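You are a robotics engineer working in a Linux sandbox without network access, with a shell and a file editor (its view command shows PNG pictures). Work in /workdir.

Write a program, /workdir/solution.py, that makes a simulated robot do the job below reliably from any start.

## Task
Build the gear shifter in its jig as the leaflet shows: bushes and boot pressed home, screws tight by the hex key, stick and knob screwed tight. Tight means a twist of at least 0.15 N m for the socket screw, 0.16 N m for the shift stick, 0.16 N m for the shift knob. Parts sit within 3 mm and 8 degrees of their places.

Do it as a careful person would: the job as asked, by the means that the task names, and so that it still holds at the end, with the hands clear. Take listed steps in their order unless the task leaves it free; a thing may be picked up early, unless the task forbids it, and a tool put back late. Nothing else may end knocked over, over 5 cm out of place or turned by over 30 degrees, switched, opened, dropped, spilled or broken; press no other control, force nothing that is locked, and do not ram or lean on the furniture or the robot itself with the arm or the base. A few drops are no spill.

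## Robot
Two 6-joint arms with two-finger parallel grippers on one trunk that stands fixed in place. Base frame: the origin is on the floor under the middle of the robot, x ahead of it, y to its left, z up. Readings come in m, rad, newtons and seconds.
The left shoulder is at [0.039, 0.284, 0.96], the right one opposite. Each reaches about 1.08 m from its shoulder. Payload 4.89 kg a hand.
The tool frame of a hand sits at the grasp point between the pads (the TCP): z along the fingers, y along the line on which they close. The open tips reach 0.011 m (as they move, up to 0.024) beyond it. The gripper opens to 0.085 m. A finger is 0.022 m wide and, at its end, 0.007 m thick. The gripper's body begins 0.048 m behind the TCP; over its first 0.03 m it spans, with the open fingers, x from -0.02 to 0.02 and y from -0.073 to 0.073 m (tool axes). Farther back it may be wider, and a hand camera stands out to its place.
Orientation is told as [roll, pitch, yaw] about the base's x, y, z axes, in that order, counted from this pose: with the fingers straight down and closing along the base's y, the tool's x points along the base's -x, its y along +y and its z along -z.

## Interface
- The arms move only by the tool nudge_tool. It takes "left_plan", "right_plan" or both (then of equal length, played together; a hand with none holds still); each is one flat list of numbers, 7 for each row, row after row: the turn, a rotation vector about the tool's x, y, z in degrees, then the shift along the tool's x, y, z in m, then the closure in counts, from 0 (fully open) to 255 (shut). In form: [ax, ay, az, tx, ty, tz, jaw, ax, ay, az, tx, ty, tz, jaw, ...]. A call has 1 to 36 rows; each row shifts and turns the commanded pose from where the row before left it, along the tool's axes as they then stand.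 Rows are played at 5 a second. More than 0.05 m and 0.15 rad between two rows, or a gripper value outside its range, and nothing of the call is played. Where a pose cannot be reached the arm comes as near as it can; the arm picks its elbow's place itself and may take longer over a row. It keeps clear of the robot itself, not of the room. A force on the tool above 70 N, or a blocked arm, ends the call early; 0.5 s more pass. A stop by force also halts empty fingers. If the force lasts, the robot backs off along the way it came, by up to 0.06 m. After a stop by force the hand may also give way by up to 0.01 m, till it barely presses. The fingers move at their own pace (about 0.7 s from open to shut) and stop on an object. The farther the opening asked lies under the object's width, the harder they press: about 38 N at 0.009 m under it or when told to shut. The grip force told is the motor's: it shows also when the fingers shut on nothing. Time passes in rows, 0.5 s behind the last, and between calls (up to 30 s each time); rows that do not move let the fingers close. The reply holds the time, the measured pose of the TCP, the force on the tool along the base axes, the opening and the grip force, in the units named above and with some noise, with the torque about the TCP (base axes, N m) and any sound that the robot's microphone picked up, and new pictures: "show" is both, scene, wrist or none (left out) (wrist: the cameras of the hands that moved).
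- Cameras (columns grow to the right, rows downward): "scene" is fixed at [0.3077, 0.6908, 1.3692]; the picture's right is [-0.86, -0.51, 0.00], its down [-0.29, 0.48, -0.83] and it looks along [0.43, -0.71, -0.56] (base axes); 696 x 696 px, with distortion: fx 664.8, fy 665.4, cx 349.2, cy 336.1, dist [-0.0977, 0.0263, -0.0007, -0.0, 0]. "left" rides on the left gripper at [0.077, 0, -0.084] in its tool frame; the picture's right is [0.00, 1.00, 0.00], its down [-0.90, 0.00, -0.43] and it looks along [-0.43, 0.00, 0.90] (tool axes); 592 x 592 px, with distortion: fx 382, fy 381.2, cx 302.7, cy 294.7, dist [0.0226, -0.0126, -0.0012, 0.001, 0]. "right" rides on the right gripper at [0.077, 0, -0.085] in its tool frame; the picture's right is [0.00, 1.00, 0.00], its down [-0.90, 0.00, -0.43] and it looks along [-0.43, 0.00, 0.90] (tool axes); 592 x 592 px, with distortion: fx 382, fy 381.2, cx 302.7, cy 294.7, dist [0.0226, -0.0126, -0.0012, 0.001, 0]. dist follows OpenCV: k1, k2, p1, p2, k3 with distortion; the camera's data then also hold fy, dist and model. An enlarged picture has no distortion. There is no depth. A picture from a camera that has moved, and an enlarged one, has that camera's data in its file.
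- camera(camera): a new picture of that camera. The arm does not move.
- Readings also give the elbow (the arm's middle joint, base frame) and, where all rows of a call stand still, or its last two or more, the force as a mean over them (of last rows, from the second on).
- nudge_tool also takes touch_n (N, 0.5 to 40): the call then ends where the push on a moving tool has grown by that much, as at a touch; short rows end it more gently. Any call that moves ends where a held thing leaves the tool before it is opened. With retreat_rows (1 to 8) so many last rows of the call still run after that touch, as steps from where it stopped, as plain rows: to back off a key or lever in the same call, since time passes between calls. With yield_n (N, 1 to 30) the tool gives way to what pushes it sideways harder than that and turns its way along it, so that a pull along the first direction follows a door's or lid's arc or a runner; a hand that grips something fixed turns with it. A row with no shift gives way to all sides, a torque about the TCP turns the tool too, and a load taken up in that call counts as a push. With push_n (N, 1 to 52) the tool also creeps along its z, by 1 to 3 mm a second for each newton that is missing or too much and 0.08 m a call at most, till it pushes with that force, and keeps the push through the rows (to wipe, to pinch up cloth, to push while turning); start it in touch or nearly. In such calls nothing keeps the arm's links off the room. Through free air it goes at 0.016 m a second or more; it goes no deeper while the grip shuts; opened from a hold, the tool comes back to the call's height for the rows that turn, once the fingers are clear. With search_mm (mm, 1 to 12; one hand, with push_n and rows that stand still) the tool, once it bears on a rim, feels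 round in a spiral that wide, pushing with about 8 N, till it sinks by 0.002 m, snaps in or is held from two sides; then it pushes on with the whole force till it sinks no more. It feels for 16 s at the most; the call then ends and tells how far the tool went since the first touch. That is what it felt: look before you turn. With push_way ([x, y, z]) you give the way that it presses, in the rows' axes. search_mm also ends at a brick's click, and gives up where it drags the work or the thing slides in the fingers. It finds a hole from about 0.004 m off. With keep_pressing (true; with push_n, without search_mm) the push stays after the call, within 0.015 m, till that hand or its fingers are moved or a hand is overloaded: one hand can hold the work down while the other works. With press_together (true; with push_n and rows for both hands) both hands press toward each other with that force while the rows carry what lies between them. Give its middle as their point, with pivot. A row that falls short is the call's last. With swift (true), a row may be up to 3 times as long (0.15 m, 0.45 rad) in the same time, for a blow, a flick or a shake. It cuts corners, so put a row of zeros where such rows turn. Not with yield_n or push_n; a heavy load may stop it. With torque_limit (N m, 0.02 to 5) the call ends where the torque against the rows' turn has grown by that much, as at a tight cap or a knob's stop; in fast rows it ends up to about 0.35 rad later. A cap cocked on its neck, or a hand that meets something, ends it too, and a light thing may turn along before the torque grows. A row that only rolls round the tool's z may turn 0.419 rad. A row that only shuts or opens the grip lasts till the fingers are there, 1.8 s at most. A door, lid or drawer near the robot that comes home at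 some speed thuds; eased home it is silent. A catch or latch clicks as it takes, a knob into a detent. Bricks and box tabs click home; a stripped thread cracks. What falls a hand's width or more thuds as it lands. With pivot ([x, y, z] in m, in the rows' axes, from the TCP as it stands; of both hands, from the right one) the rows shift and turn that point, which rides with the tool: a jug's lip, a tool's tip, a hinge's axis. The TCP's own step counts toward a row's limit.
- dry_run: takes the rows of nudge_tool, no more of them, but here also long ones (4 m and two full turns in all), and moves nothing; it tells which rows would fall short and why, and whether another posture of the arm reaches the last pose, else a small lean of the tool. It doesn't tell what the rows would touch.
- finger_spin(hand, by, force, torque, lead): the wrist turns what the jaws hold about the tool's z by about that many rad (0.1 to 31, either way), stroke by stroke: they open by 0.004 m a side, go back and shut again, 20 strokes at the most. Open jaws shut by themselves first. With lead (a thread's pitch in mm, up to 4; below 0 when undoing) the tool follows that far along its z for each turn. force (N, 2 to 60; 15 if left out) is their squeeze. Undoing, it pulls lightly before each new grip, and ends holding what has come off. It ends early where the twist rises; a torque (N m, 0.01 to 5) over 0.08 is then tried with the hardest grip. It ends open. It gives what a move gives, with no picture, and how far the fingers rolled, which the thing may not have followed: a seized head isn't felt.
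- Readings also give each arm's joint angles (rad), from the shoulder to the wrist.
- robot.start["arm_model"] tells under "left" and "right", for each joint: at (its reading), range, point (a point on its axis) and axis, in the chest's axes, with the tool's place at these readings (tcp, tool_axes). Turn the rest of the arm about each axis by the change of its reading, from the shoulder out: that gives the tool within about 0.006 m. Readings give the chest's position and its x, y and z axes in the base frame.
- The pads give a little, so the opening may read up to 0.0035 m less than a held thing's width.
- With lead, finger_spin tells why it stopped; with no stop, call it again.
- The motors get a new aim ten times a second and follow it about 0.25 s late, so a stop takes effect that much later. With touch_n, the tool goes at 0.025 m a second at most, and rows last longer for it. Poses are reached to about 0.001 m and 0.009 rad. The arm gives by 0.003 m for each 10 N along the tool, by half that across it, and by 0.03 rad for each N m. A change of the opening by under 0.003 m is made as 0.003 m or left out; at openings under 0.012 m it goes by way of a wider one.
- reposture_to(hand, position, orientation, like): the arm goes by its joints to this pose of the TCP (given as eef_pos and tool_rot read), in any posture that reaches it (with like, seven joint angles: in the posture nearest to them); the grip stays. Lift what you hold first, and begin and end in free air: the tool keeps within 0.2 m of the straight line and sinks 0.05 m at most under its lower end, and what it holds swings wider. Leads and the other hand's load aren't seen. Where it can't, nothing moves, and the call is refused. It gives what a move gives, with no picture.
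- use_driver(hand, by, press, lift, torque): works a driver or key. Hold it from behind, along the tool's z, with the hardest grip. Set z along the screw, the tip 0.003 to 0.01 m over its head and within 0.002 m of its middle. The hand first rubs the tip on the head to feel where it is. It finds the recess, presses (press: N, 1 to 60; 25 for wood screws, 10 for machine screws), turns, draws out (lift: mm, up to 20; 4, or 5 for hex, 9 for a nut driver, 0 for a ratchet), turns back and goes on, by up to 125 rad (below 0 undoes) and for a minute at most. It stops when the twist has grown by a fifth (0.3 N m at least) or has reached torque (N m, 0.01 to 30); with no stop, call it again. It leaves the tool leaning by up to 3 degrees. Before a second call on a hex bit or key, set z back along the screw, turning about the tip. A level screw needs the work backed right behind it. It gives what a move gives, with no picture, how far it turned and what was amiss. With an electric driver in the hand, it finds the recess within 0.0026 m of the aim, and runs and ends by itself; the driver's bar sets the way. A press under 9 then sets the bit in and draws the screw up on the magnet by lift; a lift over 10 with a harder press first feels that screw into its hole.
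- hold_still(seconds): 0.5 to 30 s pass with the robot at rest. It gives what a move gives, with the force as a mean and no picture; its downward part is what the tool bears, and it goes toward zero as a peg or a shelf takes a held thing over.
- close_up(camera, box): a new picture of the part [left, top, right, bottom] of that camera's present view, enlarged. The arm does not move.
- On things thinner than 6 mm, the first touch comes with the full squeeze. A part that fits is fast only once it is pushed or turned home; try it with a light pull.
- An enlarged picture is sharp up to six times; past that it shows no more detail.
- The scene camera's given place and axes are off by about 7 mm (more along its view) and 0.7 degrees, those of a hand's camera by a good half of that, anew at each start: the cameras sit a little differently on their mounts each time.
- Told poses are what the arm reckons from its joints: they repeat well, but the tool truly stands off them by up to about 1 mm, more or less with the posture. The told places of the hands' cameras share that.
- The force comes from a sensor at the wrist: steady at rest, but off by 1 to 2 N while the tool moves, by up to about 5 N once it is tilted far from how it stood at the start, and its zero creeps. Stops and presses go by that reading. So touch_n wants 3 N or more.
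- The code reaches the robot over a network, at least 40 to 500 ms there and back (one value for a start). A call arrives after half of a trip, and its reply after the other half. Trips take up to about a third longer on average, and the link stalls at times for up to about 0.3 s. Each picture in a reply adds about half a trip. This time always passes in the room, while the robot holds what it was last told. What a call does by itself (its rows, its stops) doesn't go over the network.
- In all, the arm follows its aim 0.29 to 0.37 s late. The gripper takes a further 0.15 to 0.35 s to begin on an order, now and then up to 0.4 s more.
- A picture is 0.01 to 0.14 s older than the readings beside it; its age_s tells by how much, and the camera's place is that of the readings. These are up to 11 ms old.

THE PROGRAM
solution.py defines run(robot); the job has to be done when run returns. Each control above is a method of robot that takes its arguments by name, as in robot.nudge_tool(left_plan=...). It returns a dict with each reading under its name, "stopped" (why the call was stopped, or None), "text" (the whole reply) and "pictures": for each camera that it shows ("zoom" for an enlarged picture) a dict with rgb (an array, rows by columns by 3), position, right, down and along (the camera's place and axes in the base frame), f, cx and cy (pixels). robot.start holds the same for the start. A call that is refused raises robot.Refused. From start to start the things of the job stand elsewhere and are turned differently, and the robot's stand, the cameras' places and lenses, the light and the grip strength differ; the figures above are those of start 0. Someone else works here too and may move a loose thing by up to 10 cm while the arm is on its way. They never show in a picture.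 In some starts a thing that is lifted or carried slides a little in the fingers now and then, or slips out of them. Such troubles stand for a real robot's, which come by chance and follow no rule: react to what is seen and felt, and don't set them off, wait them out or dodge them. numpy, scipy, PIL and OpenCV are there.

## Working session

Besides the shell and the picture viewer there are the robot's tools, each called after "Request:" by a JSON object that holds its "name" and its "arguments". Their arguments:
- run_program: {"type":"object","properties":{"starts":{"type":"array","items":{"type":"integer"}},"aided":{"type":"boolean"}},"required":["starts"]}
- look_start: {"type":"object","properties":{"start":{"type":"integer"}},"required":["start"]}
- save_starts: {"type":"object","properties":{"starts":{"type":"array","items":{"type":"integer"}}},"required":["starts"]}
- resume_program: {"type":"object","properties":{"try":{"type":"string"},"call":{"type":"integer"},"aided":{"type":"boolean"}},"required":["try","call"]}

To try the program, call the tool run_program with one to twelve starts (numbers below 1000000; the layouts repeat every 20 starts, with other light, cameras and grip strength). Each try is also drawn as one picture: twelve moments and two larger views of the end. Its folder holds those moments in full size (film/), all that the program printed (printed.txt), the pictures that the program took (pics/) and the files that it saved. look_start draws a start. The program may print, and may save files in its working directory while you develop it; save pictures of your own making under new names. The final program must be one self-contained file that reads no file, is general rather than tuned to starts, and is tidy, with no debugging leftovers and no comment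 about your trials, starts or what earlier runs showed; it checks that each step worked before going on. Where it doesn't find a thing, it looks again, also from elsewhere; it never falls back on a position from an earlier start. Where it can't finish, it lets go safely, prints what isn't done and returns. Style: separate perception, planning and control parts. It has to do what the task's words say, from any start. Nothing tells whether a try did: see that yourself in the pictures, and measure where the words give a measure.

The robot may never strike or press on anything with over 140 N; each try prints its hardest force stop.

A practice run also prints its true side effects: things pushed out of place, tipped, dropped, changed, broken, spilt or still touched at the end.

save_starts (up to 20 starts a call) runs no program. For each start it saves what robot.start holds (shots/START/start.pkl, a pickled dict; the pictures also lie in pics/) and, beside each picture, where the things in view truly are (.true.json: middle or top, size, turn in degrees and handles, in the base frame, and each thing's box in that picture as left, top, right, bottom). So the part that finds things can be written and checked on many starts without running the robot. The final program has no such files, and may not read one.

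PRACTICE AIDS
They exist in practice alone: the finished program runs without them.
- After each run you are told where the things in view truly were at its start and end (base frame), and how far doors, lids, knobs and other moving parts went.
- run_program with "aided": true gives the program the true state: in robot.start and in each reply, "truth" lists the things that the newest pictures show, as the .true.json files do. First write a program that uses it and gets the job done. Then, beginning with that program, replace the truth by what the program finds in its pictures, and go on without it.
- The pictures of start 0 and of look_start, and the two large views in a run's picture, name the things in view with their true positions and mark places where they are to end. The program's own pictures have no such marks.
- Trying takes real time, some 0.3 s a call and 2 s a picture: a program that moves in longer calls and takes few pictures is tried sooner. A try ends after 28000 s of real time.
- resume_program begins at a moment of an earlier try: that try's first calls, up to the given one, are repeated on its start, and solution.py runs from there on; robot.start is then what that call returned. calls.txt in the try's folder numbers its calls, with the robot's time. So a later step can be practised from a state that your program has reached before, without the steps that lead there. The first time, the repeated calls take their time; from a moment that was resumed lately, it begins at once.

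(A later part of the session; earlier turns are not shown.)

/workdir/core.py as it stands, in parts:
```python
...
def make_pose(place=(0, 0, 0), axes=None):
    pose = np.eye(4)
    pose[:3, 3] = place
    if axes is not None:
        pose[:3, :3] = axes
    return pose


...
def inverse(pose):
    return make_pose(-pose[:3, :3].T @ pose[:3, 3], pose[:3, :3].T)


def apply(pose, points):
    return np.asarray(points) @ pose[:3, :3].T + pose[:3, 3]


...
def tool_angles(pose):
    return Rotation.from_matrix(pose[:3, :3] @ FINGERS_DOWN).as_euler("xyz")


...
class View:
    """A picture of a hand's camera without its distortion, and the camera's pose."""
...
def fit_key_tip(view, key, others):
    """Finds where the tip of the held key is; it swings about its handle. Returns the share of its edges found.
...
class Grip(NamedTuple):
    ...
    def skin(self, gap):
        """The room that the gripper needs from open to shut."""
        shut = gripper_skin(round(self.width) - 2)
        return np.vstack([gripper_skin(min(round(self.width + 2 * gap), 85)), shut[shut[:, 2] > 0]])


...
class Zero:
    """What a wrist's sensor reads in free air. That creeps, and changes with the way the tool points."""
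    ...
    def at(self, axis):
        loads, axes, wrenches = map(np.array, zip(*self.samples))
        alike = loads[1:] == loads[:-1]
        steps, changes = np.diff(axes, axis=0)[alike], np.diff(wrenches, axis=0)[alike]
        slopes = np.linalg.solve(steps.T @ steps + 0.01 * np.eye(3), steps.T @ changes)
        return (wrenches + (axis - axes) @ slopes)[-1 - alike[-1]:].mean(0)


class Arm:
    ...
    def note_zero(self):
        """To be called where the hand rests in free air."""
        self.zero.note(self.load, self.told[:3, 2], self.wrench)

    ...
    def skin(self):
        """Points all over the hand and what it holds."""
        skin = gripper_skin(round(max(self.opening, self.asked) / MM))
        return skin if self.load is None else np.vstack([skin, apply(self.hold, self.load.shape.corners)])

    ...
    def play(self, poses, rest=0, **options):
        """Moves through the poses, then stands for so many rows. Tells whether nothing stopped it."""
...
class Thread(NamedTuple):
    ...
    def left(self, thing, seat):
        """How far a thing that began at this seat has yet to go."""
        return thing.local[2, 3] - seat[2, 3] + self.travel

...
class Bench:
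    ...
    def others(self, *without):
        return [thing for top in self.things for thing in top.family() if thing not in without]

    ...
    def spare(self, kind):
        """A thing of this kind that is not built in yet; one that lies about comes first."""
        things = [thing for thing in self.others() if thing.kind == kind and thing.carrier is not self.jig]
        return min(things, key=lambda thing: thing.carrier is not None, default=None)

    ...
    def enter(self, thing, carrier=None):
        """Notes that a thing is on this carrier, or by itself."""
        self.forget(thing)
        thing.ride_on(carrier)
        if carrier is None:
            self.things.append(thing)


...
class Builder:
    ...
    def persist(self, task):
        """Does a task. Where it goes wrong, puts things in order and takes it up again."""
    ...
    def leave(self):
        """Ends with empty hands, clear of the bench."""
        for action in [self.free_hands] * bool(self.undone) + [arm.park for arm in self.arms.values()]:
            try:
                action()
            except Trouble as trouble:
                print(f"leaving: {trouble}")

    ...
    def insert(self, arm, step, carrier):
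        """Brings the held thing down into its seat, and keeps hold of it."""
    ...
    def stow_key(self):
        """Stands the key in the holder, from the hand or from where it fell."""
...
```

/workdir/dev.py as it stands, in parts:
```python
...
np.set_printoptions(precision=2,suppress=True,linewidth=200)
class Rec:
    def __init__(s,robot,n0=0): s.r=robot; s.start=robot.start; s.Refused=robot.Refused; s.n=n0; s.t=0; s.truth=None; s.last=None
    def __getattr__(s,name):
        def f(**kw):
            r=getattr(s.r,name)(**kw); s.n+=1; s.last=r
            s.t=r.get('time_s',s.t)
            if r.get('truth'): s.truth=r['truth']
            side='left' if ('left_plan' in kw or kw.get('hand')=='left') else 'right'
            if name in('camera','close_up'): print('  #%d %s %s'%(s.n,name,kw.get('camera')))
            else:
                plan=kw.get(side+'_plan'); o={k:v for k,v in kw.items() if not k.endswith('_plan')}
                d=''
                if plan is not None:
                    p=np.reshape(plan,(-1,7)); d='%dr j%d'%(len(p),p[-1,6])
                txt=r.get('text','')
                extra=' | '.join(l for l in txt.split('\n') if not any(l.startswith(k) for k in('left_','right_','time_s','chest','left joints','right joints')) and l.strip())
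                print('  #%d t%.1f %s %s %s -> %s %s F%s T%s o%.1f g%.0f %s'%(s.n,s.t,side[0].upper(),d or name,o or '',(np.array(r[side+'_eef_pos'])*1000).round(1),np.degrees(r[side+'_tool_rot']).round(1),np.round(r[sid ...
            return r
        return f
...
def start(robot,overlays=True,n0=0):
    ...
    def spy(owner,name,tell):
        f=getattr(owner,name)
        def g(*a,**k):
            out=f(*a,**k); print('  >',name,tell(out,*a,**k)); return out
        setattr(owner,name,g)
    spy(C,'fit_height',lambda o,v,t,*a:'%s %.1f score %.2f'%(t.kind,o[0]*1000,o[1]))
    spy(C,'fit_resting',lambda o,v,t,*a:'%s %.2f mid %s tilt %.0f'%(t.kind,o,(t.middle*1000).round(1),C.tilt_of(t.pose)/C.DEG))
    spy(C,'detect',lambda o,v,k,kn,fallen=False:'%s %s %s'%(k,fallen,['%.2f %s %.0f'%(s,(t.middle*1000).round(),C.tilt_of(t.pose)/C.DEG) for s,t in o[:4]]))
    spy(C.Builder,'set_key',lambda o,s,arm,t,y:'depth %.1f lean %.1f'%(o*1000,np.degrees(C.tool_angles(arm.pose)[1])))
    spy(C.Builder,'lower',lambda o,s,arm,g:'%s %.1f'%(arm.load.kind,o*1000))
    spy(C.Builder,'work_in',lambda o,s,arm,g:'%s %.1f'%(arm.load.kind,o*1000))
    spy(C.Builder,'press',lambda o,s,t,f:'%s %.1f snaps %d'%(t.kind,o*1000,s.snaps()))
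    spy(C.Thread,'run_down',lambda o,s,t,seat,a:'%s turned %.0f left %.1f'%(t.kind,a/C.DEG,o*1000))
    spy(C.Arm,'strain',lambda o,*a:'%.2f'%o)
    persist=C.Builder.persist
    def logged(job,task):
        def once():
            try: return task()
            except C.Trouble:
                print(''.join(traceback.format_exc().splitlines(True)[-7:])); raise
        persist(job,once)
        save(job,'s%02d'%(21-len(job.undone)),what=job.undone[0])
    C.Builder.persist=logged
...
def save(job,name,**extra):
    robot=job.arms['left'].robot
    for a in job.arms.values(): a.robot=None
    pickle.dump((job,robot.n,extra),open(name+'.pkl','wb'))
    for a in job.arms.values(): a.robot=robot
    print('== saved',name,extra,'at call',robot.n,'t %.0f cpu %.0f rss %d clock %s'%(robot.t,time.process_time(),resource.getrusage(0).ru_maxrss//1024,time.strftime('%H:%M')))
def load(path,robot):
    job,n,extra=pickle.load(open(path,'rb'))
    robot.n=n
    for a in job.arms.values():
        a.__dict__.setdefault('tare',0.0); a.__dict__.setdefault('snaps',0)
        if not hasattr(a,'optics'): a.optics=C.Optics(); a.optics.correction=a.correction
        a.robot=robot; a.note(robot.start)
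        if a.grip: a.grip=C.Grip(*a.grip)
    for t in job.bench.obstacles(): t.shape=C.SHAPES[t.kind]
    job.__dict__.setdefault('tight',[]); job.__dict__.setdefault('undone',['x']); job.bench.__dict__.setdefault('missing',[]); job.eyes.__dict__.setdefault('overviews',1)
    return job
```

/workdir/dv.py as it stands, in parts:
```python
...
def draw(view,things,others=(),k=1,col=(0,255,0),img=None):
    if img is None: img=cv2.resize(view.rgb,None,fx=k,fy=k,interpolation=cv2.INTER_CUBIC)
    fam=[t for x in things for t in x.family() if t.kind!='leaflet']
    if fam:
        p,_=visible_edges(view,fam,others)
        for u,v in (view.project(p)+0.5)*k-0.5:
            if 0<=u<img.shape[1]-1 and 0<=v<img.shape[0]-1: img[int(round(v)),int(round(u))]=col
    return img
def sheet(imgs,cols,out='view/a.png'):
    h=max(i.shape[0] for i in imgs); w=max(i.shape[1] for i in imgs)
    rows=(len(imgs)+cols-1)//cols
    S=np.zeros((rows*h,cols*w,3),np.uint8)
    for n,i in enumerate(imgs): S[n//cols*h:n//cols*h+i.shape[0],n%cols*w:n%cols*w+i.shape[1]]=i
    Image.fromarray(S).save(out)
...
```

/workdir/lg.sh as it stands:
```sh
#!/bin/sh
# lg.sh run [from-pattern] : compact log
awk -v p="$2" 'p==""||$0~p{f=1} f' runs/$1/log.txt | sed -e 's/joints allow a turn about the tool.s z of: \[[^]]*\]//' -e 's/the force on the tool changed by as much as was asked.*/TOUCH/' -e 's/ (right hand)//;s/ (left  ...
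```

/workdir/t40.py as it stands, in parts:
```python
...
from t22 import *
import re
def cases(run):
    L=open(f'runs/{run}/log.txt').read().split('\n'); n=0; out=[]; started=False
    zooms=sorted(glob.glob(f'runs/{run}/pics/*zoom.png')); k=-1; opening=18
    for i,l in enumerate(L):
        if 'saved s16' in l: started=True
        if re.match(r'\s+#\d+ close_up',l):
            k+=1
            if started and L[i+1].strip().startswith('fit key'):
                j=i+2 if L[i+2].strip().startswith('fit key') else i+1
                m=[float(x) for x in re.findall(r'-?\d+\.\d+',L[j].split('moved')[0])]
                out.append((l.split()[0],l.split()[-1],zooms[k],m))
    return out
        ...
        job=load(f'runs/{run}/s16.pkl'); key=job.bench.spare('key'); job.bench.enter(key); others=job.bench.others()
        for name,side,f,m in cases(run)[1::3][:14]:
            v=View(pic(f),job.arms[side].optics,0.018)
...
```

```bash
cd /workdir && sed -i 's/^import re$/import re, sys/' t40.py && python t40.py 020_start34 020_start38 020_start33
```

```text
020_start34 #283 log 0.78 0.00(-0.0 0.0) 0.00(-3.6 -2.7) 0.00(-2.6 0.6) 0.00(-3.6 2.4) 0.00(5.4 2.0) 0.0s
020_start34 #302 log 0.80 0.23(5.9 4.1) 0.19(6.6 4.2) 0.17(5.4 3.3) 0.23(5.9 4.1) 0.15(2.9 3.3) 0.1s
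020_start34 #325 log 0.67 0.09(1.5 0.1) 0.17(-4.7 10.2) 0.06(-8.1 9.6) 0.10(-3.8 8.4) 0.17(-2.4 10.0) 0.1s
020_start34 #342 log 0.77 0.00(0.0 0.0) 0.00(-3.8 -2.3) 0.00(-4.3 -1.4) 0.00(4.0 -0.9) 0.00(3.1 1.6) 0.0s
020_start34 #366 log 0.76 0.66(1.2 0.0) 0.67(1.2 0.0) 0.66(1.2 0.0) 0.67(1.2 0.0) 0.67(1.2 0.0) 0.1s
020_start34 #384 log 0.76 0.77(0.2 0.3) 0.77(0.2 0.3) 0.77(0.2 0.3) 0.77(0.2 0.3) 0.77(0.2 0.3) 0.1s
020_start34 #404 log 0.76 0.60(1.5 0.1) 0.58(-2.5 0.1) 0.60(1.5 0.1) 0.59(1.5 0.1) 0.58(-1.7 0.1) 0.1s
020_start34 #425 log 0.70 0.70(-1.4 0.1) 0.70(-1.4 0.1) 0.70(-1.4 0.1) 0.70(-1.4 0.1) 0.70(-1.4 0.1) 0.1s
020_start34 #439 log 0.81 0.29(0.7 -1.3) 0.30(0.7 -1.3) 0.32(3.5 1.5) 0.30(0.5 -1.5) 0.30(0.5 -1.5) 0.1s
020_start34 #461 log 0.76 0.71(-1.4 0.6) 0.71(-1.4 0.6) 0.71(-1.4 0.6) 0.71(-1.4 0.6) 0.71(-1.4 0.6) 0.1s
020_start34 #485 log 0.77 0.69(-1.6 -0.8) 0.69(-1.6 -0.8) 0.69(-1.6 -0.8) 0.69(-1.6 -0.8) 0.69(-1.6 -0.8) 0.1s
020_start34 #505 log 0.30 0.27(-0.2 -1.8) 0.27(-2.4 -1.3) 0.37(4.8 -1.4) 0.27(-0.2 -1.8) 0.26(-2.0 -1.3) 0.1s
020_start34 #522 log 0.30 0.23(4.5 5.5) 0.27(-4.3 7.7) 0.26(2.8 6.7) 0.22(5.2 -0.1) 0.24(9.8 2.0) 0.1s
020_start34 #535 log 0.33 0.00(0.0 0.0) 0.00(-1.0 2.6) 0.00(-2.0 -1.7) 0.00(-1.2 0.4) 0.00(0.0 -2.4) 0.0s
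020_start38 #274 log 0.85 0.00(-0.0 -0.0) 0.00(4.7 1.2) 0.00(0.3 2.1) 0.00(-4.8 1.5) 0.00(4.9 -2.4) 0.0s
020_start38 #293 log 0.85 0.00(-0.0 0.0) 0.00(2.1 1.0) 0.00(-0.1 -0.2) 0.00(-0.9 -2.3) 0.00(0.1 1.7) 0.0s
020_start38 #316 log 0.85 0.00(-0.0 0.0) 0.00(-3.6 -0.1) 0.00(-4.8 0.9) 0.00(1.4 1.9) 0.00(-3.2 2.7) 0.0s
020_start38 #334 log 0.86 0.00(-0.0 0.0) 0.00(-3.3 1.2) 0.00(-3.4 -1.0) 0.00(1.0 -0.8) 0.00(1.1 -2.1) 0.0s
020_start38 #359 log 0.61 0.00(-0.0 0.0) 0.00(-3.7 1.1) 0.00(0.9 1.9) 0.00(-0.0 2.6) 0.00(0.3 2.3) 0.0s
020_start38 #373 log 0.82 0.34(-2.9 -0.1) 0.34(-2.9 -0.1) 0.34(-2.9 -0.1) 0.34(-2.9 -0.1) 0.34(-2.8 2.0) 0.1s
020_start38 #401 log 0.85 0.00(-0.0 0.0) 0.00(-0.8 1.2) 0.00(-3.6 0.2) 0.00(3.8 -0.8) 0.00(0.7 1.4) 0.0s
020_start38 #420 log 0.82 0.00(0.0 -0.0) 0.00(-4.2 -1.7) 0.00(-4.6 -0.1) 0.00(2.0 1.1) 0.00(1.6 1.0) 0.0s
020_start38 #443 log 0.85 0.00(0.0 0.0) 0.00(3.9 -2.6) 0.00(-0.7 1.6) 0.00(5.6 0.3) 0.00(-1.7 1.2) 0.0s
020_start38 #466 log 0.82 0.00(0.0 0.0) 0.00(-5.7 -0.6) 0.00(-1.0 -1.9) 0.00(2.2 -2.0) 0.00(1.8 2.2) 0.0s
020_start38 #492 log 0.34 0.13(-0.0 -0.0) 0.02(5.0 -1.4) 0.07(3.6 0.5) 0.08(0.5 -2.1) 0.06(-2.8 -1.5) 0.1s
020_start38 #507 log 0.81 0.36(-1.2 -4.3) 0.35(-1.3 -4.3) 0.36(-1.2 -4.3) 0.27(-1.9 -1.5) 0.35(-1.3 -4.3) 0.1s
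020_start38 #526 log 0.76 0.32(-2.3 0.8) 0.30(-2.6 -1.6) 0.28(-1.4 -1.6) 0.24(-2.4 -2.1) 0.24(-0.6 -1.9) 0.1s
020_start38 #544 log 0.80 0.31(-3.3 -1.3) 0.31(-3.3 -1.3) 0.32(-3.0 1.9) 0.33(-3.0 1.9) 0.32(-3.0 1.9) 0.1s
020_start33 #293 log 0.78 0.78(0.0 -0.0) 0.78(0.0 -0.0) 0.78(0.0 -0.0) 0.78(0.0 -0.0) 0.78(0.0 -0.0) 0.1s
020_start33 #314 log 0.78 0.78(-0.0 -0.0) 0.78(-0.0 -0.0) 0.78(-0.0 -0.0) 0.78(-0.0 -0.0) 0.78(-0.0 -0.0) 0.1s
020_start33 #335 log 0.79 0.79(-0.1 -0.0) 0.79(-0.1 -0.0) 0.79(-0.1 -0.0) 0.79(-0.1 -0.0) 0.79(-0.1 -0.0) 0.1s
020_start33 #358 log 0.78 0.78(-0.0 -0.0) 0.78(-0.0 -0.0) 0.78(-0.0 -0.0) 0.78(-0.0 -0.0) 0.78(-0.0 -0.0) 0.1s
020_start33 #385 log 0.78 0.78(0.1 -0.1) 0.78(0.1 -0.1) 0.78(0.1 -0.1) 0.78(0.1 -0.1) 0.78(0.1 -0.1) 0.1s
020_start33 #410 log 0.79 0.79(0.0 0.0) 0.79(0.0 0.0) 0.79(0.0 0.0) 0.79(0.0 0.0) 0.79(0.0 0.0) 0.1s
020_start33 #430 log 0.80 0.80(0.0 0.0) 0.80(0.0 0.0) 0.80(0.0 0.0) 0.80(0.0 0.0) 0.80(0.0 0.0) 0.1s
020_start33 #454 log 0.78 0.78(0.0 0.0) 0.78(0.0 0.0) 0.78(0.0 0.0) 0.78(0.0 0.0) 0.78(0.0 0.0) 0.1s
020_start33 #477 log 0.78 0.78(0.0 0.0) 0.78(0.0 0.0) 0.78(-0.0 0.0) 0.78(0.0 0.0) 0.78(0.0 0.0) 0.1s
020_start33 #514 log 0.75 0.75(-0.0 -0.0) 0.75(-0.0 -0.0) 0.76(-0.0 -0.0) 0.75(-0.0 -0.0) 0.75(-0.0 -0.0) 0.1s
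020_start33 #536 log 0.75 0.75(0.0 0.0) 0.75(0.0 0.0) 0.75(0.0 0.0) 0.75(0.0 0.0) 0.75(0.0 0.0) 0.1s
020_start33 #558 log 0.75 0.75(0.0 0.0) 0.75(0.0 0.0) 0.75(0.0 0.0) 0.74(0.0 0.0) 0.75(0.0 0.0) 0.1s
020_start33 #581 log 0.72 0.72(0.0 0.0) 0.72(0.0 0.0) 0.72(0.0 -0.0) 0.72(0.0 0.0) 0.72(0.0 0.0) 0.1s
020_start33 #604 log 0.73 0.72(0.0 0.1) 0.72(-0.0 0.1) 0.73(0.0 0.0) 0.73(0.0 0.1) 0.73(-0.0 0.1) 0.1s
```

```bash
cd /workdir && for r in 34 38 33; do echo $r $(grep -c "#[0-9]* close_up" runs/020_start$r/log.txt) $(ls runs/020_start$r/pics/*zoom.png | wc -l) $(grep -c "#[0-9]* camera" runs/020_start$r/log.txt) $(ls runs/020_start$r/pics/*.png | wc -l); done; ls runs/020_start34/pics/*.png | sed -e 's/.*pics.//' | tr '\n' ' ' | cut -c1-900
```

```text
34 184 184 8 195
38 179 179 6 188
33 146 146 10 159
000_left.png 000_right.png 000_scene.png 004_left.png 006_left.png 010_right.png 013_right.png 016_zoom.png 018_zoom.png 021_zoom.png 024_zoom.png 027_zoom.png 032_zoom.png 034_zoom.png 037_zoom.png 040_zoom.png 042_zoom.png 046_zoom.png 049_zoom.png 052_zoom.png 055_zoom.png 062_zoom.png 068_zoom.png 071_zoom.png 078_zoom.png 084_zoom.png 087_zoom.png 094_zoom.png 099_zoom.png 1004_zoom.png 1008_zoom.png 1016_zoom.png 1025_zoom.png 1030_zoom.png 1034_zoom.png 1042_zoom.png 1049_zoom.png 1055_zoom.png 1059_zoom.png 1064_zoom.png 1069_zoom.png 109_zoom.png 116_zoom.png 124_zoom.png 133_zoom.png 140_zoom.png 146_zoom.png 148_zoom.png 155_zoom.png 160_zoom.png 163_zoom.png 171_left.png 174_left.png 177_zoom.png 179_zoom.png 182_zoom.png 184_zoom.png 191_zoom.png 196_zoom.png 198_zoom.png 205_zoom.png 210_zoom.png 213_zoom.png 219_zoom.png 225_zoom.png 227_zoom.png 233_zoom.png 239_zoom.png 
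```

```bash
cd /workdir && sed -i "s|zooms=sorted(glob.glob(f'runs/{run}/pics/\*zoom.png'));|zooms=sorted(glob.glob(f'runs/{run}/pics/*zoom.png'),key=lambda f:int(f.split('/')[-1].split('_')[0]));|" t40.py && sed -i 's/for name,side,f,m in cases(run)\[1::3\]\[:14\]:/for name,side,f,m in [c for c in cases(run)[1:] if c[3][0]<0.73][:14]:/' t40.py && python t40.py 020_start34 020_start38
```

```text
020_start34 #308 log 0.69 0.68(0.1 0.1) 0.68(0.1 0.1) 0.68(0.1 0.1) 0.68(0.1 0.1) 0.68(0.1 0.1) 0.1s
020_start34 #316 log 0.70 0.70(0.0 0.0) 0.70(0.0 0.0) 0.70(0.0 0.0) 0.70(0.0 0.0) 0.70(0.0 0.0) 0.1s
020_start34 #325 log 0.67 0.67(-0.0 0.0) 0.67(-0.0 0.0) 0.67(-0.0 0.0) 0.67(-0.0 0.0) 0.67(-0.0 0.0) 0.1s
020_start34 #419 log 0.67 0.67(0.0 -0.0) 0.66(0.0 -0.0) 0.66(0.0 -0.0) 0.67(0.0 -0.0) 0.67(0.0 -0.0) 0.1s
020_start34 #425 log 0.70 0.70(0.0 -0.0) 0.70(0.0 -0.0) 0.70(0.0 -0.0) 0.70(0.0 -0.0) 0.70(0.0 -0.0) 0.1s
020_start34 #431 log 0.68 0.68(-0.0 -0.0) 0.68(-0.0 -0.0) 0.68(-0.0 -0.0) 0.68(-0.0 -0.0) 0.68(-0.0 -0.0) 0.1s
020_start34 #435 log 0.71 0.72(0.0 -0.0) 0.71(0.0 -0.0) 0.71(0.0 -0.0) 0.71(0.0 -0.0) 0.71(0.0 -0.0) 0.1s
020_start34 #505 log 0.30 0.59(9.5 0.7) 0.34(1.4 0.1) 0.31(1.5 0.2) 0.55(8.8 0.7) 0.26(-1.3 -0.0) 0.1s
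020_start34 #511 log 0.28 0.60(9.4 0.3) 0.61(9.5 0.3) 0.60(9.4 0.3) 0.60(9.3 0.3) 0.60(9.1 0.3) 0.1s
020_start34 #518 log 0.29 0.55(7.9 0.5) 0.57(8.6 0.6) 0.35(2.6 0.1) 0.21(-5.9 -0.4) 0.57(8.6 0.6) 0.1s
020_start34 #522 log 0.30 0.58(8.7 0.6) 0.54(12.1 0.8) 0.54(12.4 0.8) 0.58(8.7 0.6) 0.28(2.7 0.4) 0.1s
020_start34 #526 log 0.25 0.45(4.9 2.0) 0.71(7.5 2.2) 0.72(7.5 2.2) 0.45(5.0 2.0) 0.45(4.9 2.0) 0.1s
020_start34 #530 log 0.28 0.49(6.5 0.5) 0.55(7.5 0.5) 0.36(3.5 0.3) 0.68(10.6 0.7) 0.68(10.6 0.7) 0.1s
020_start34 #535 log 0.33 0.64(9.4 0.3) 0.64(8.7 0.3) 0.55(7.1 0.2) 0.60(7.9 0.3) 0.64(9.3 0.3) 0.1s
020_start38 #359 log 0.61 0.61(-0.1 -0.0) 0.60(-0.0 -0.0) 0.61(-0.1 -0.0) 0.60(-0.0 0.0) 0.60(-0.1 -0.0) 0.1s
020_start38 #483 log 0.30 0.80(-0.1 -1.9) 0.80(-0.1 -1.9) 0.79(-0.1 -1.9) 0.80(-0.1 -1.9) 0.80(-0.1 -1.9) 0.1s
020_start38 #492 log 0.34 0.80(-0.1 -1.9) 0.80(-0.1 -1.9) 0.80(-0.1 -1.9) 0.80(-0.1 -1.9) 0.80(-0.1 -1.9) 0.1s
020_start38 #496 log 0.31 0.78(-0.0 -1.8) 0.79(-0.0 -1.8) 0.79(-0.0 -1.8) 0.78(-0.0 -1.8) 0.78(-0.0 -1.8) 0.1s
020_start38 #500 log 0.57 0.78(-3.5 -0.1) 0.78(-3.5 -0.1) 0.78(-3.5 -0.1) 0.78(-3.5 -0.1) 0.79(-3.5 -0.1) 0.1s
020_start38 #714 log 0.72 0.72(0.0 0.0) 0.72(0.0 0.0) 0.72(0.0 0.0) 0.72(0.0 0.0) 0.72(0.0 0.0) 0.1s
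020_start38 #727 log 0.71 0.71(0.0 0.0) 0.71(0.0 0.0) 0.71(0.0 0.0) 0.71(0.0 0.0) 0.71(0.0 0.0) 0.1s
020_start38 #819 log 0.72 0.72(-0.0 -0.0) 0.72(-0.0 -0.0) 0.72(-0.0 -0.0) 0.72(-0.0 -0.0) 0.72(-0.0 -0.0) 0.1s
020_start38 #882 log 0.64 0.67(0.0 0.0) 0.67(0.0 0.0) 0.67(0.1 0.0) 0.67(0.0 0.0) 0.67(0.0 0.0) 0.1s
020_start38 #887 log 0.58 0.58(0.0 0.0) 0.59(-0.0 0.0) 0.59(0.0 0.0) 0.57(-0.0 -0.0) 0.59(0.0 0.0) 0.1s
020_start38 #893 log 0.42 0.41(-0.1 -0.0) 0.42(-0.0 -0.1) 0.42(-0.0 -0.1) 0.23(1.5 -1.9) 0.04(-3.0 -1.3) 0.1s
020_start38 #898 log 0.22 0.28(5.4 5.2) 0.27(5.4 5.6) 0.17(-1.3 0.0) 0.17(-2.4 2.1) 0.23(0.4 0.1) 0.1s
020_start38 #903 log 0.10 0.21(8.0 9.7) 0.14(-3.9 3.9) 0.27(9.9 9.0) 0.29(10.0 9.0) 0.19(9.7 3.8) 0.1s
020_start38 #908 log 0.13 0.24(8.6 10.4) 0.16(8.7 4.8) 0.17(4.9 5.8) 0.17(4.8 5.9) 0.24(8.6 10.3) 0.2s
```

```bash
cd /workdir && cat > t41.py <<'EOF'
from t40 import *
run='020_start34'; imgs=[]
job=load(f'runs/{run}/s16.pkl'); key=job.bench.spare('key'); job.bench.enter(key); others=job.bench.others()
for name,side,f,m in cases(run):
    if name in('#497','#505','#522','#526'):
        v=View(pic(f),job.arms[side].optics,0.018)
        key.pose=make_pose(np.array(m[1:4])*MM,Rotation.from_euler('xyz',m[4:7],degrees=True).as_matrix())
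        im=draw(v,[key],others,col=(255,0,0)); s=fit_key_tip(v,key,others); imgs.append(cv2.resize(draw(v,[key],others,img=im),None,fx=0.8,fy=0.8,interpolation=cv2.INTER_AREA)); print(name,s)
sheet(imgs,3)
EOF
python t41.py; W=170 ./lg.sh 020_start34 "#497" | head -42
```

```text
#505 0.5882905245852423
#522 0.580278872977535
#526 0.4545210516352962
 #497 t1166.0 R 5r j237 -> [807.1 143. 999.4] [-1.3 -31.5 0.6] F[-0.5 -0.9 0.3] T[0.09 0.03 0.09] o18.1 g28 
 #498 t1169.4 R 12r j237 -> [809.7 136.8 1000.2] [-1. -31.8 63.6] F[0.5 -2. -0.7] T[0.24 0.07 0.12] o18.1 g28 
 #499 close_up right
 fit key 0.76 (812.1 141.3 850.2 | -0.0 0.1 -116.9) moved [0.01 0.02 -0.64]
 fit screw 0.59 (812.1 140.9 776.8 | -0.0 0.0 -177.0) moved [0.02 -0.04 0. ]
 #500 t1172.2 R 7r j237 -> [810. 136.3 982.4] [-1. -31.8 63.6] F[0.3 -2.3 -0.5] T[0.24 0.06 0.13] o18.1 g29 
 #501 t1175.0 R 9r j237 {'touch_n': 3.5} -> [809.6 136.3 975.4] [-0.9 -31.9 63.5] F[-0.3 -2.3 0.6] T[0.31 0. 0.12] o18.1 g29 stopped in row 9: TOUCH
 > set_key depth 4.4 lean -31.9
 #502 t1177.7 R 9r j237 {'push_n': 3.3, 'torque_limit': 0.15, way} -> [806. 142.3 975.3] [-1. -31.8 0.4] F[-0.3 -0.5 2.4] T[0.34 0.17 0.18] o18.1 g29 
 > run_down screw turned 63 left 0.0
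 #503 t1179.7 R 5r j237 -> [805.7 141.9 999.3] [-1.5 -32. 0.8] F[-0.3 -1.5 0.2] T[0.14 0.05 0.14] o18.1 g29 
 #504 t1183.0 R 12r j237 -> [808.9 136.4 1000.3] [-1.1 -31.8 63.5] F[-0.5 -2.4 -0.1] T[0.26 -0.03 0.09] o18.1 g29 
 #505 close_up right
 fit key 0.22 (812.5 142.7 850.3 | 0.0 0.8 -116.9) moved [0.05 0.05 0.07]
 fit key 0.30 (820.4 155.9 851.4 | 0.4 7.5 -116.8) moved [0.01 0.73 -0.05]
 fit screw 0.58 (812.2 141.0 776.8 | -0.0 0.0 -177.1) moved [-0.02 0.01 -0. ]
 #506 t1186.0 R 7r j237 -> [808.9 136.3 984.6] [-1.1 -31.9 63.5] F[-0.2 -2.6 4.8] T[0.25 0.07 0.11] o18.1 g29 
 #507 t1187.8 R 11r j237 {'touch_n': 3.5} -> [808.7 136.1 984.6] [-1.1 -31.9 63.5] F[0.4 -2.1 1.9] T[0.27 0.02 0.12] o18.1 g29 stopped in row 5: TOUCH
 > set_key depth -4.8 lean -31.9
 #508 t1190.7 R 9r j237 {'push_n': 3.9, 'torque_limit': 0.15, way} -> [804.9 142.7 984.5] [-1.3 -31.9 0.2] F[-0.4 -0.3 4.9] T[-0.01 0.07 0.07] o18.1 g29 
 > run_down screw turned 63 left 0.0
 #509 t1192.6 R 5r j237 -> [804.8 143.2 1008.5] [-1.3 -31.9 0.2] F[-0.8 -1.1 0.1] T[0.09 -0.03 0.12] o18.1 g29 
 #510 t1196.3 R 14r j237 -> [809.3 136.8 999.2] [-1.1 -31.8 63. ] F[0.3 -2. 0.1] T[0.17 0.08 0.12] o18.1 g29 
 #511 close_up right
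 fit key 0.23 (813.0 143.0 849.5 | -0.1 0.9 -117.5) moved [-0.03 0.05 0.32]
 fit key 0.28 (821.2 155.0 850.5 | 0.5 7.2 -117.8) moved [0.23 0.7 -0.17]
 fit screw 0.58 (812.4 140.8 776.8 | -0.0 0.0 -177.4) moved [-0. -0.06 -0. ]
 #512 t1199.4 R 7r j237 -> [809.2 136.7 984.5] [-1.1 -31.9 63. ] F[-0.1 -1.9 4.7] T[0.17 0.08 0.12] o18.1 g29 
 #513 t1200.7 R 2r j237 -> [809. 136.5 984.5] [-1.1 -32. 63. ] F[-0.4 -2.2 5.1] T[0.24 0.02 0.1 ] o18.1 g29 
 #514 t1202.6 R 10r j237 {'touch_n': 3.5} -> [808.7 136.3 984.5] [-1.2 -32.1 63. ] F[0.1 -1.6 1. ] T[0.18 0.02 0.09] o18.1 g29 stopped in row 6: TOUCH
 > set_key depth -5.0 lean -32.0
 #515 t1205.4 R 9r j237 {'push_n': 4.1, 'torque_limit': 0.15, way} -> [805.7 142.8 984.6] [-1.4 -31.9 0.7] F[-1.6 -1.4 3.7] T[0.24 0.13 0.15] o18.1 g29 
 > run_down screw turned 63 left 0.0
 #516 t1207.3 R 5r j237 -> [806.6 143.1 1007.5] [-1.6 -31.4 0.7] F[-0.8 -1.5 1. ] T[0.16 0.04 0.14] o18.1 g29 
 #517 t1211.1 R 14r j237 -> [809.6 136.4 998.5] [-1. -31.6 60.7] F[-0.1 -2.6 0. ] T[0.26 0.02 0.12] o18.1 g29 
 #518 close_up right
 fit key 0.26 (813.5 142.9 848.4 | -0.1 1.2 -119.8) moved [-0.03 -0.05 0.07]
 fit key 0.29 (820.8 153.1 849.2 | 0.4 6.6 -119.4) moved [0.15 0.9 0.5 ]
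 fit screw 0.60 (812.1 140.4 776.8 | -0.0 0.0 -160.0) moved [0.03 0.05 -0. ]
 #519 t1213.5 R 4r j237 -> [814. 134.5 987.6] [-1. -31.5 60.7] F[-0.8 -2.4 0.1] T[0.23 -0.06 0.07] o18.1 g29 
 #520 t1217.0 R 13r j237 {'touch_n': 3.5} -> [814.2 133.4 976.5] [-1.1 -31.7 60.8] F[0.7 -2.4 2.3] T[0.28 -0.05 0.14] o18.1 g29 
 #521 t1219.2 R 6r j237 -> [809.6 135.9 994.6] [-1. -31.5 60.2] F[-0.2 -2.1 -1.1] T[0.29 -0.04 0.08] o18.1 g29 
```

View /workdir/view/a.png

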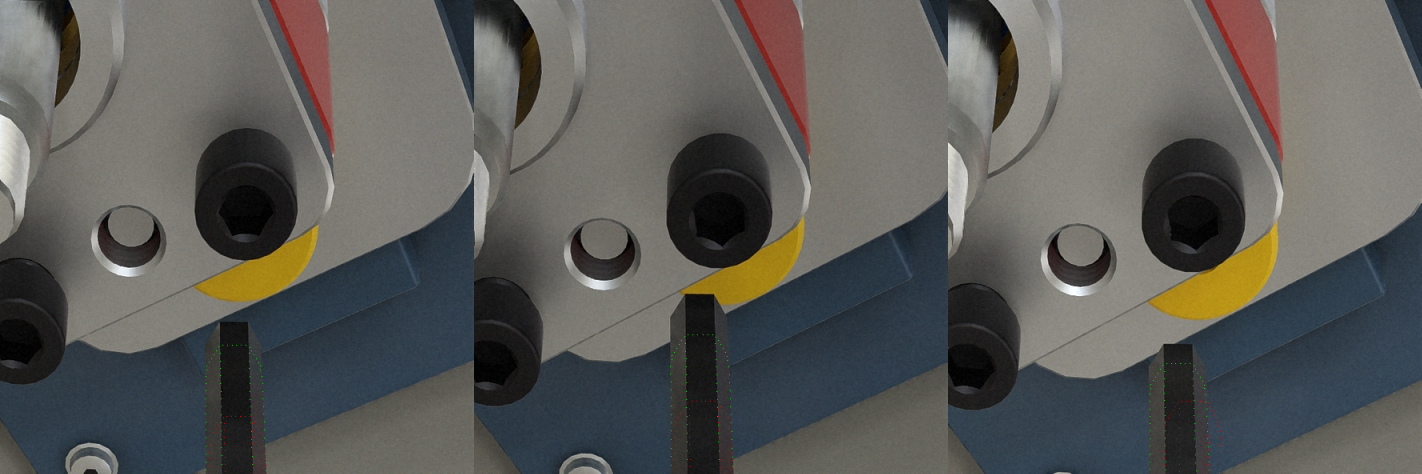

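```bash
cd /workdir && python - <<'EOF'
s=open('dev.py').read()
s=s.replace('''    spy(C.Builder,'set_key',lambda o,s,arm,t,y:'depth %.1f lean %.1f'%(o*1000,np.degrees(C.tool_angles(arm.pose)[1])))
''','''    spy(C.Builder,'dip_key',lambda o,s,arm,t,y,aside,d:'%s depth %.1f lean %.1f tips at %.1f'%('gauge' if aside else 'set',o*1000,np.degrees(C.tool_angles(arm.pose)[1]),1000*C.apply(C.inverse(arm.hold),arm.grip.skin(0))[:,2].min()))
''')
s=s.replace('''    spy(C.Thread,'run_down',lambda o,s,t,seat,a:'%s turned %.0f left %.1f'%(t.kind,a/C.DEG,o*1000))
    spy(C.Arm,'strain',lambda o,*a:'%.2f'%o)
''','''    spy(C.Thread,'run_down',lambda o,s,t,seat,a:'%s turned %.0f left %.1f'%(t.kind,a/C.DEG,s.left(t,seat)*1000))
    spy(C.Arm,'wind',lambda o,s,*a:'turned %.0f twist %.2f zero %s'%(o[0]/C.DEG,o[1],s.zero.at(s.told[:3,2]).round(2)))
    spy(C,'plan_twirl',lambda o,*a:o and '%s c%.1f gap%.1f %.0f %s'%(o.side,o.cost,o.gap,o.stroke.angle/C.DEG,np.degrees(C.tool_angles(o.stroke.start)).round()))
''')
s=s.replace("save(job,'s%02d'%(21-len(job.undone))","save(job,'s%02d'%(25-len(job.undone))")
s=s.replace('''            r=getattr(s.r,name)(**kw); s.n+=1; s.last=r
''','''            if s.t>CAP[0]: raise Cap()
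            r=getattr(s.r,name)(**kw); s.n+=1; s.last=r
''')
s=s.replace("class Rec:","CAP=[3400]\nclass Cap(Exception): pass\nclass Rec:")
s=s.replace("a.__dict__.setdefault('tare',0.0); ","a.__dict__.setdefault('zero',C.Zero()); ")
s=s.replace("job.__dict__.setdefault('tight',[]); ","")
open('dev.py','w').write(s)
EOF
cat > solution.py <<'EOF'
import sys, os; sys.path.insert(0,'/workdir')
import dev, core as C, traceback, functools
def run(robot):
    try:
        r=dev.start(robot)
        print([k for k in robot.start])
        job=dev.load('/workdir/runs/014_start7/s13_screw.pkl',r)
        for a in job.arms.values(): a.play([],rest=3); a.note_zero(); a.note_zero(); print(r.last['text'])
        dev.CAP[0]=r.t+1100
        screws=[s for s in C.STEPS if s.kind=='screw']
        job.undone=['x']*8
        for s in screws[:2]: job.persist(functools.partial(job.run_in,s)); job.undone.pop()
        for i in range(2): job.persist(functools.partial(job.tighten,screws[i:])); job.undone.pop()
        job.persist(job.stow_key)
        job.undone=[]; job.leave()
    except Exception:
        traceback.print_exc(file=sys.stdout)
EOF
```

```text
(no output)
```

Request:
{"name": "resume_program", "arguments": {"try": "014_start7", "call": 262}}

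```text
start 7: the program ran to its end; ended at 1197 s after 182 calls; force stops 0; side effects: none; picture: runs/021_start7/film.png
truly, at the start (base frame, m): dowel pin middle [0.819, -0.112, 0.767], turned -105.0 degrees; dowel pin middle [0.81, -0.146, 0.767], turned -105.0 degrees; white pivot cup middle [0.772, 0.35, 0.748], turned -65.0 degrees; blue pivot cap middle [0.844, 0.4, 0.747], turned 58.0 degrees; ball lever middle [0.823, -0.405, 0.79], turned 11.0 degrees; brass thrust ring middle [0.729, -0.243, 0.785], turned -105.0 degrees; red collar middle [0.725, 0.229, 0.756], turned 75.0 degrees; retainer plate middle [0.904, 0.279, 0.747], turned 28.0 degrees; yellow mount bush middle [0.766, -0.108, 0.773], turned -105.0 degrees; yellow mount bush middle [0.753, -0.157, 0.773], turned -105.0 degrees; socket screw middle [0.793, -0.193, 0.77], turned -105.0 degrees; socket screw middle [0.784, -0.227, 0.77], turned -105.0 degrees; socket screw middle [0.774, -0.261, 0.77], turned -105.0 degrees; socket screw middle [0.765, -0.295, 0.77], turned -105.0 degrees; dust boot middle [0.927, 0.173, 0.752], turned -94.0 degrees; shift stick middle [0.856, -0.19, 0.816], turned -105.0 degrees
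truly, at the end (base frame, m): white pivot cup middle [0.83, 0.06, 0.784], turned -131.0 degrees; blue pivot cap middle [0.83, 0.06, 0.799], turned 8.0 degrees; ball lever middle [0.83, 0.06, 0.811], turned 89.0 degrees; red collar middle [0.83, 0.06, 0.798], turned -90.0 degrees; retainer plate middle [0.83, 0.06, 0.821], turned -91.0 degrees; yellow mount bush middle [0.829, -0.006, 0.76], turned -50.0 degrees; socket screw middle [0.847, 0.027, 0.803], turned -122.0 degrees; socket screw middle [0.813, 0.092, 0.803], turned -173.0 degrees; socket screw middle [0.813, 0.028, 0.808], turned -4.0 degrees; socket screw middle [0.847, 0.091, 0.808], turned -70.0 degrees; dust boot middle [0.927, 0.173, 0.752], turned -94.0 degrees; shift stick middle [0.856, -0.19, 0.816], turned -105.0 degrees; shift knob middle [0.838, -0.247, 0.795], turned -105.0 degrees
```

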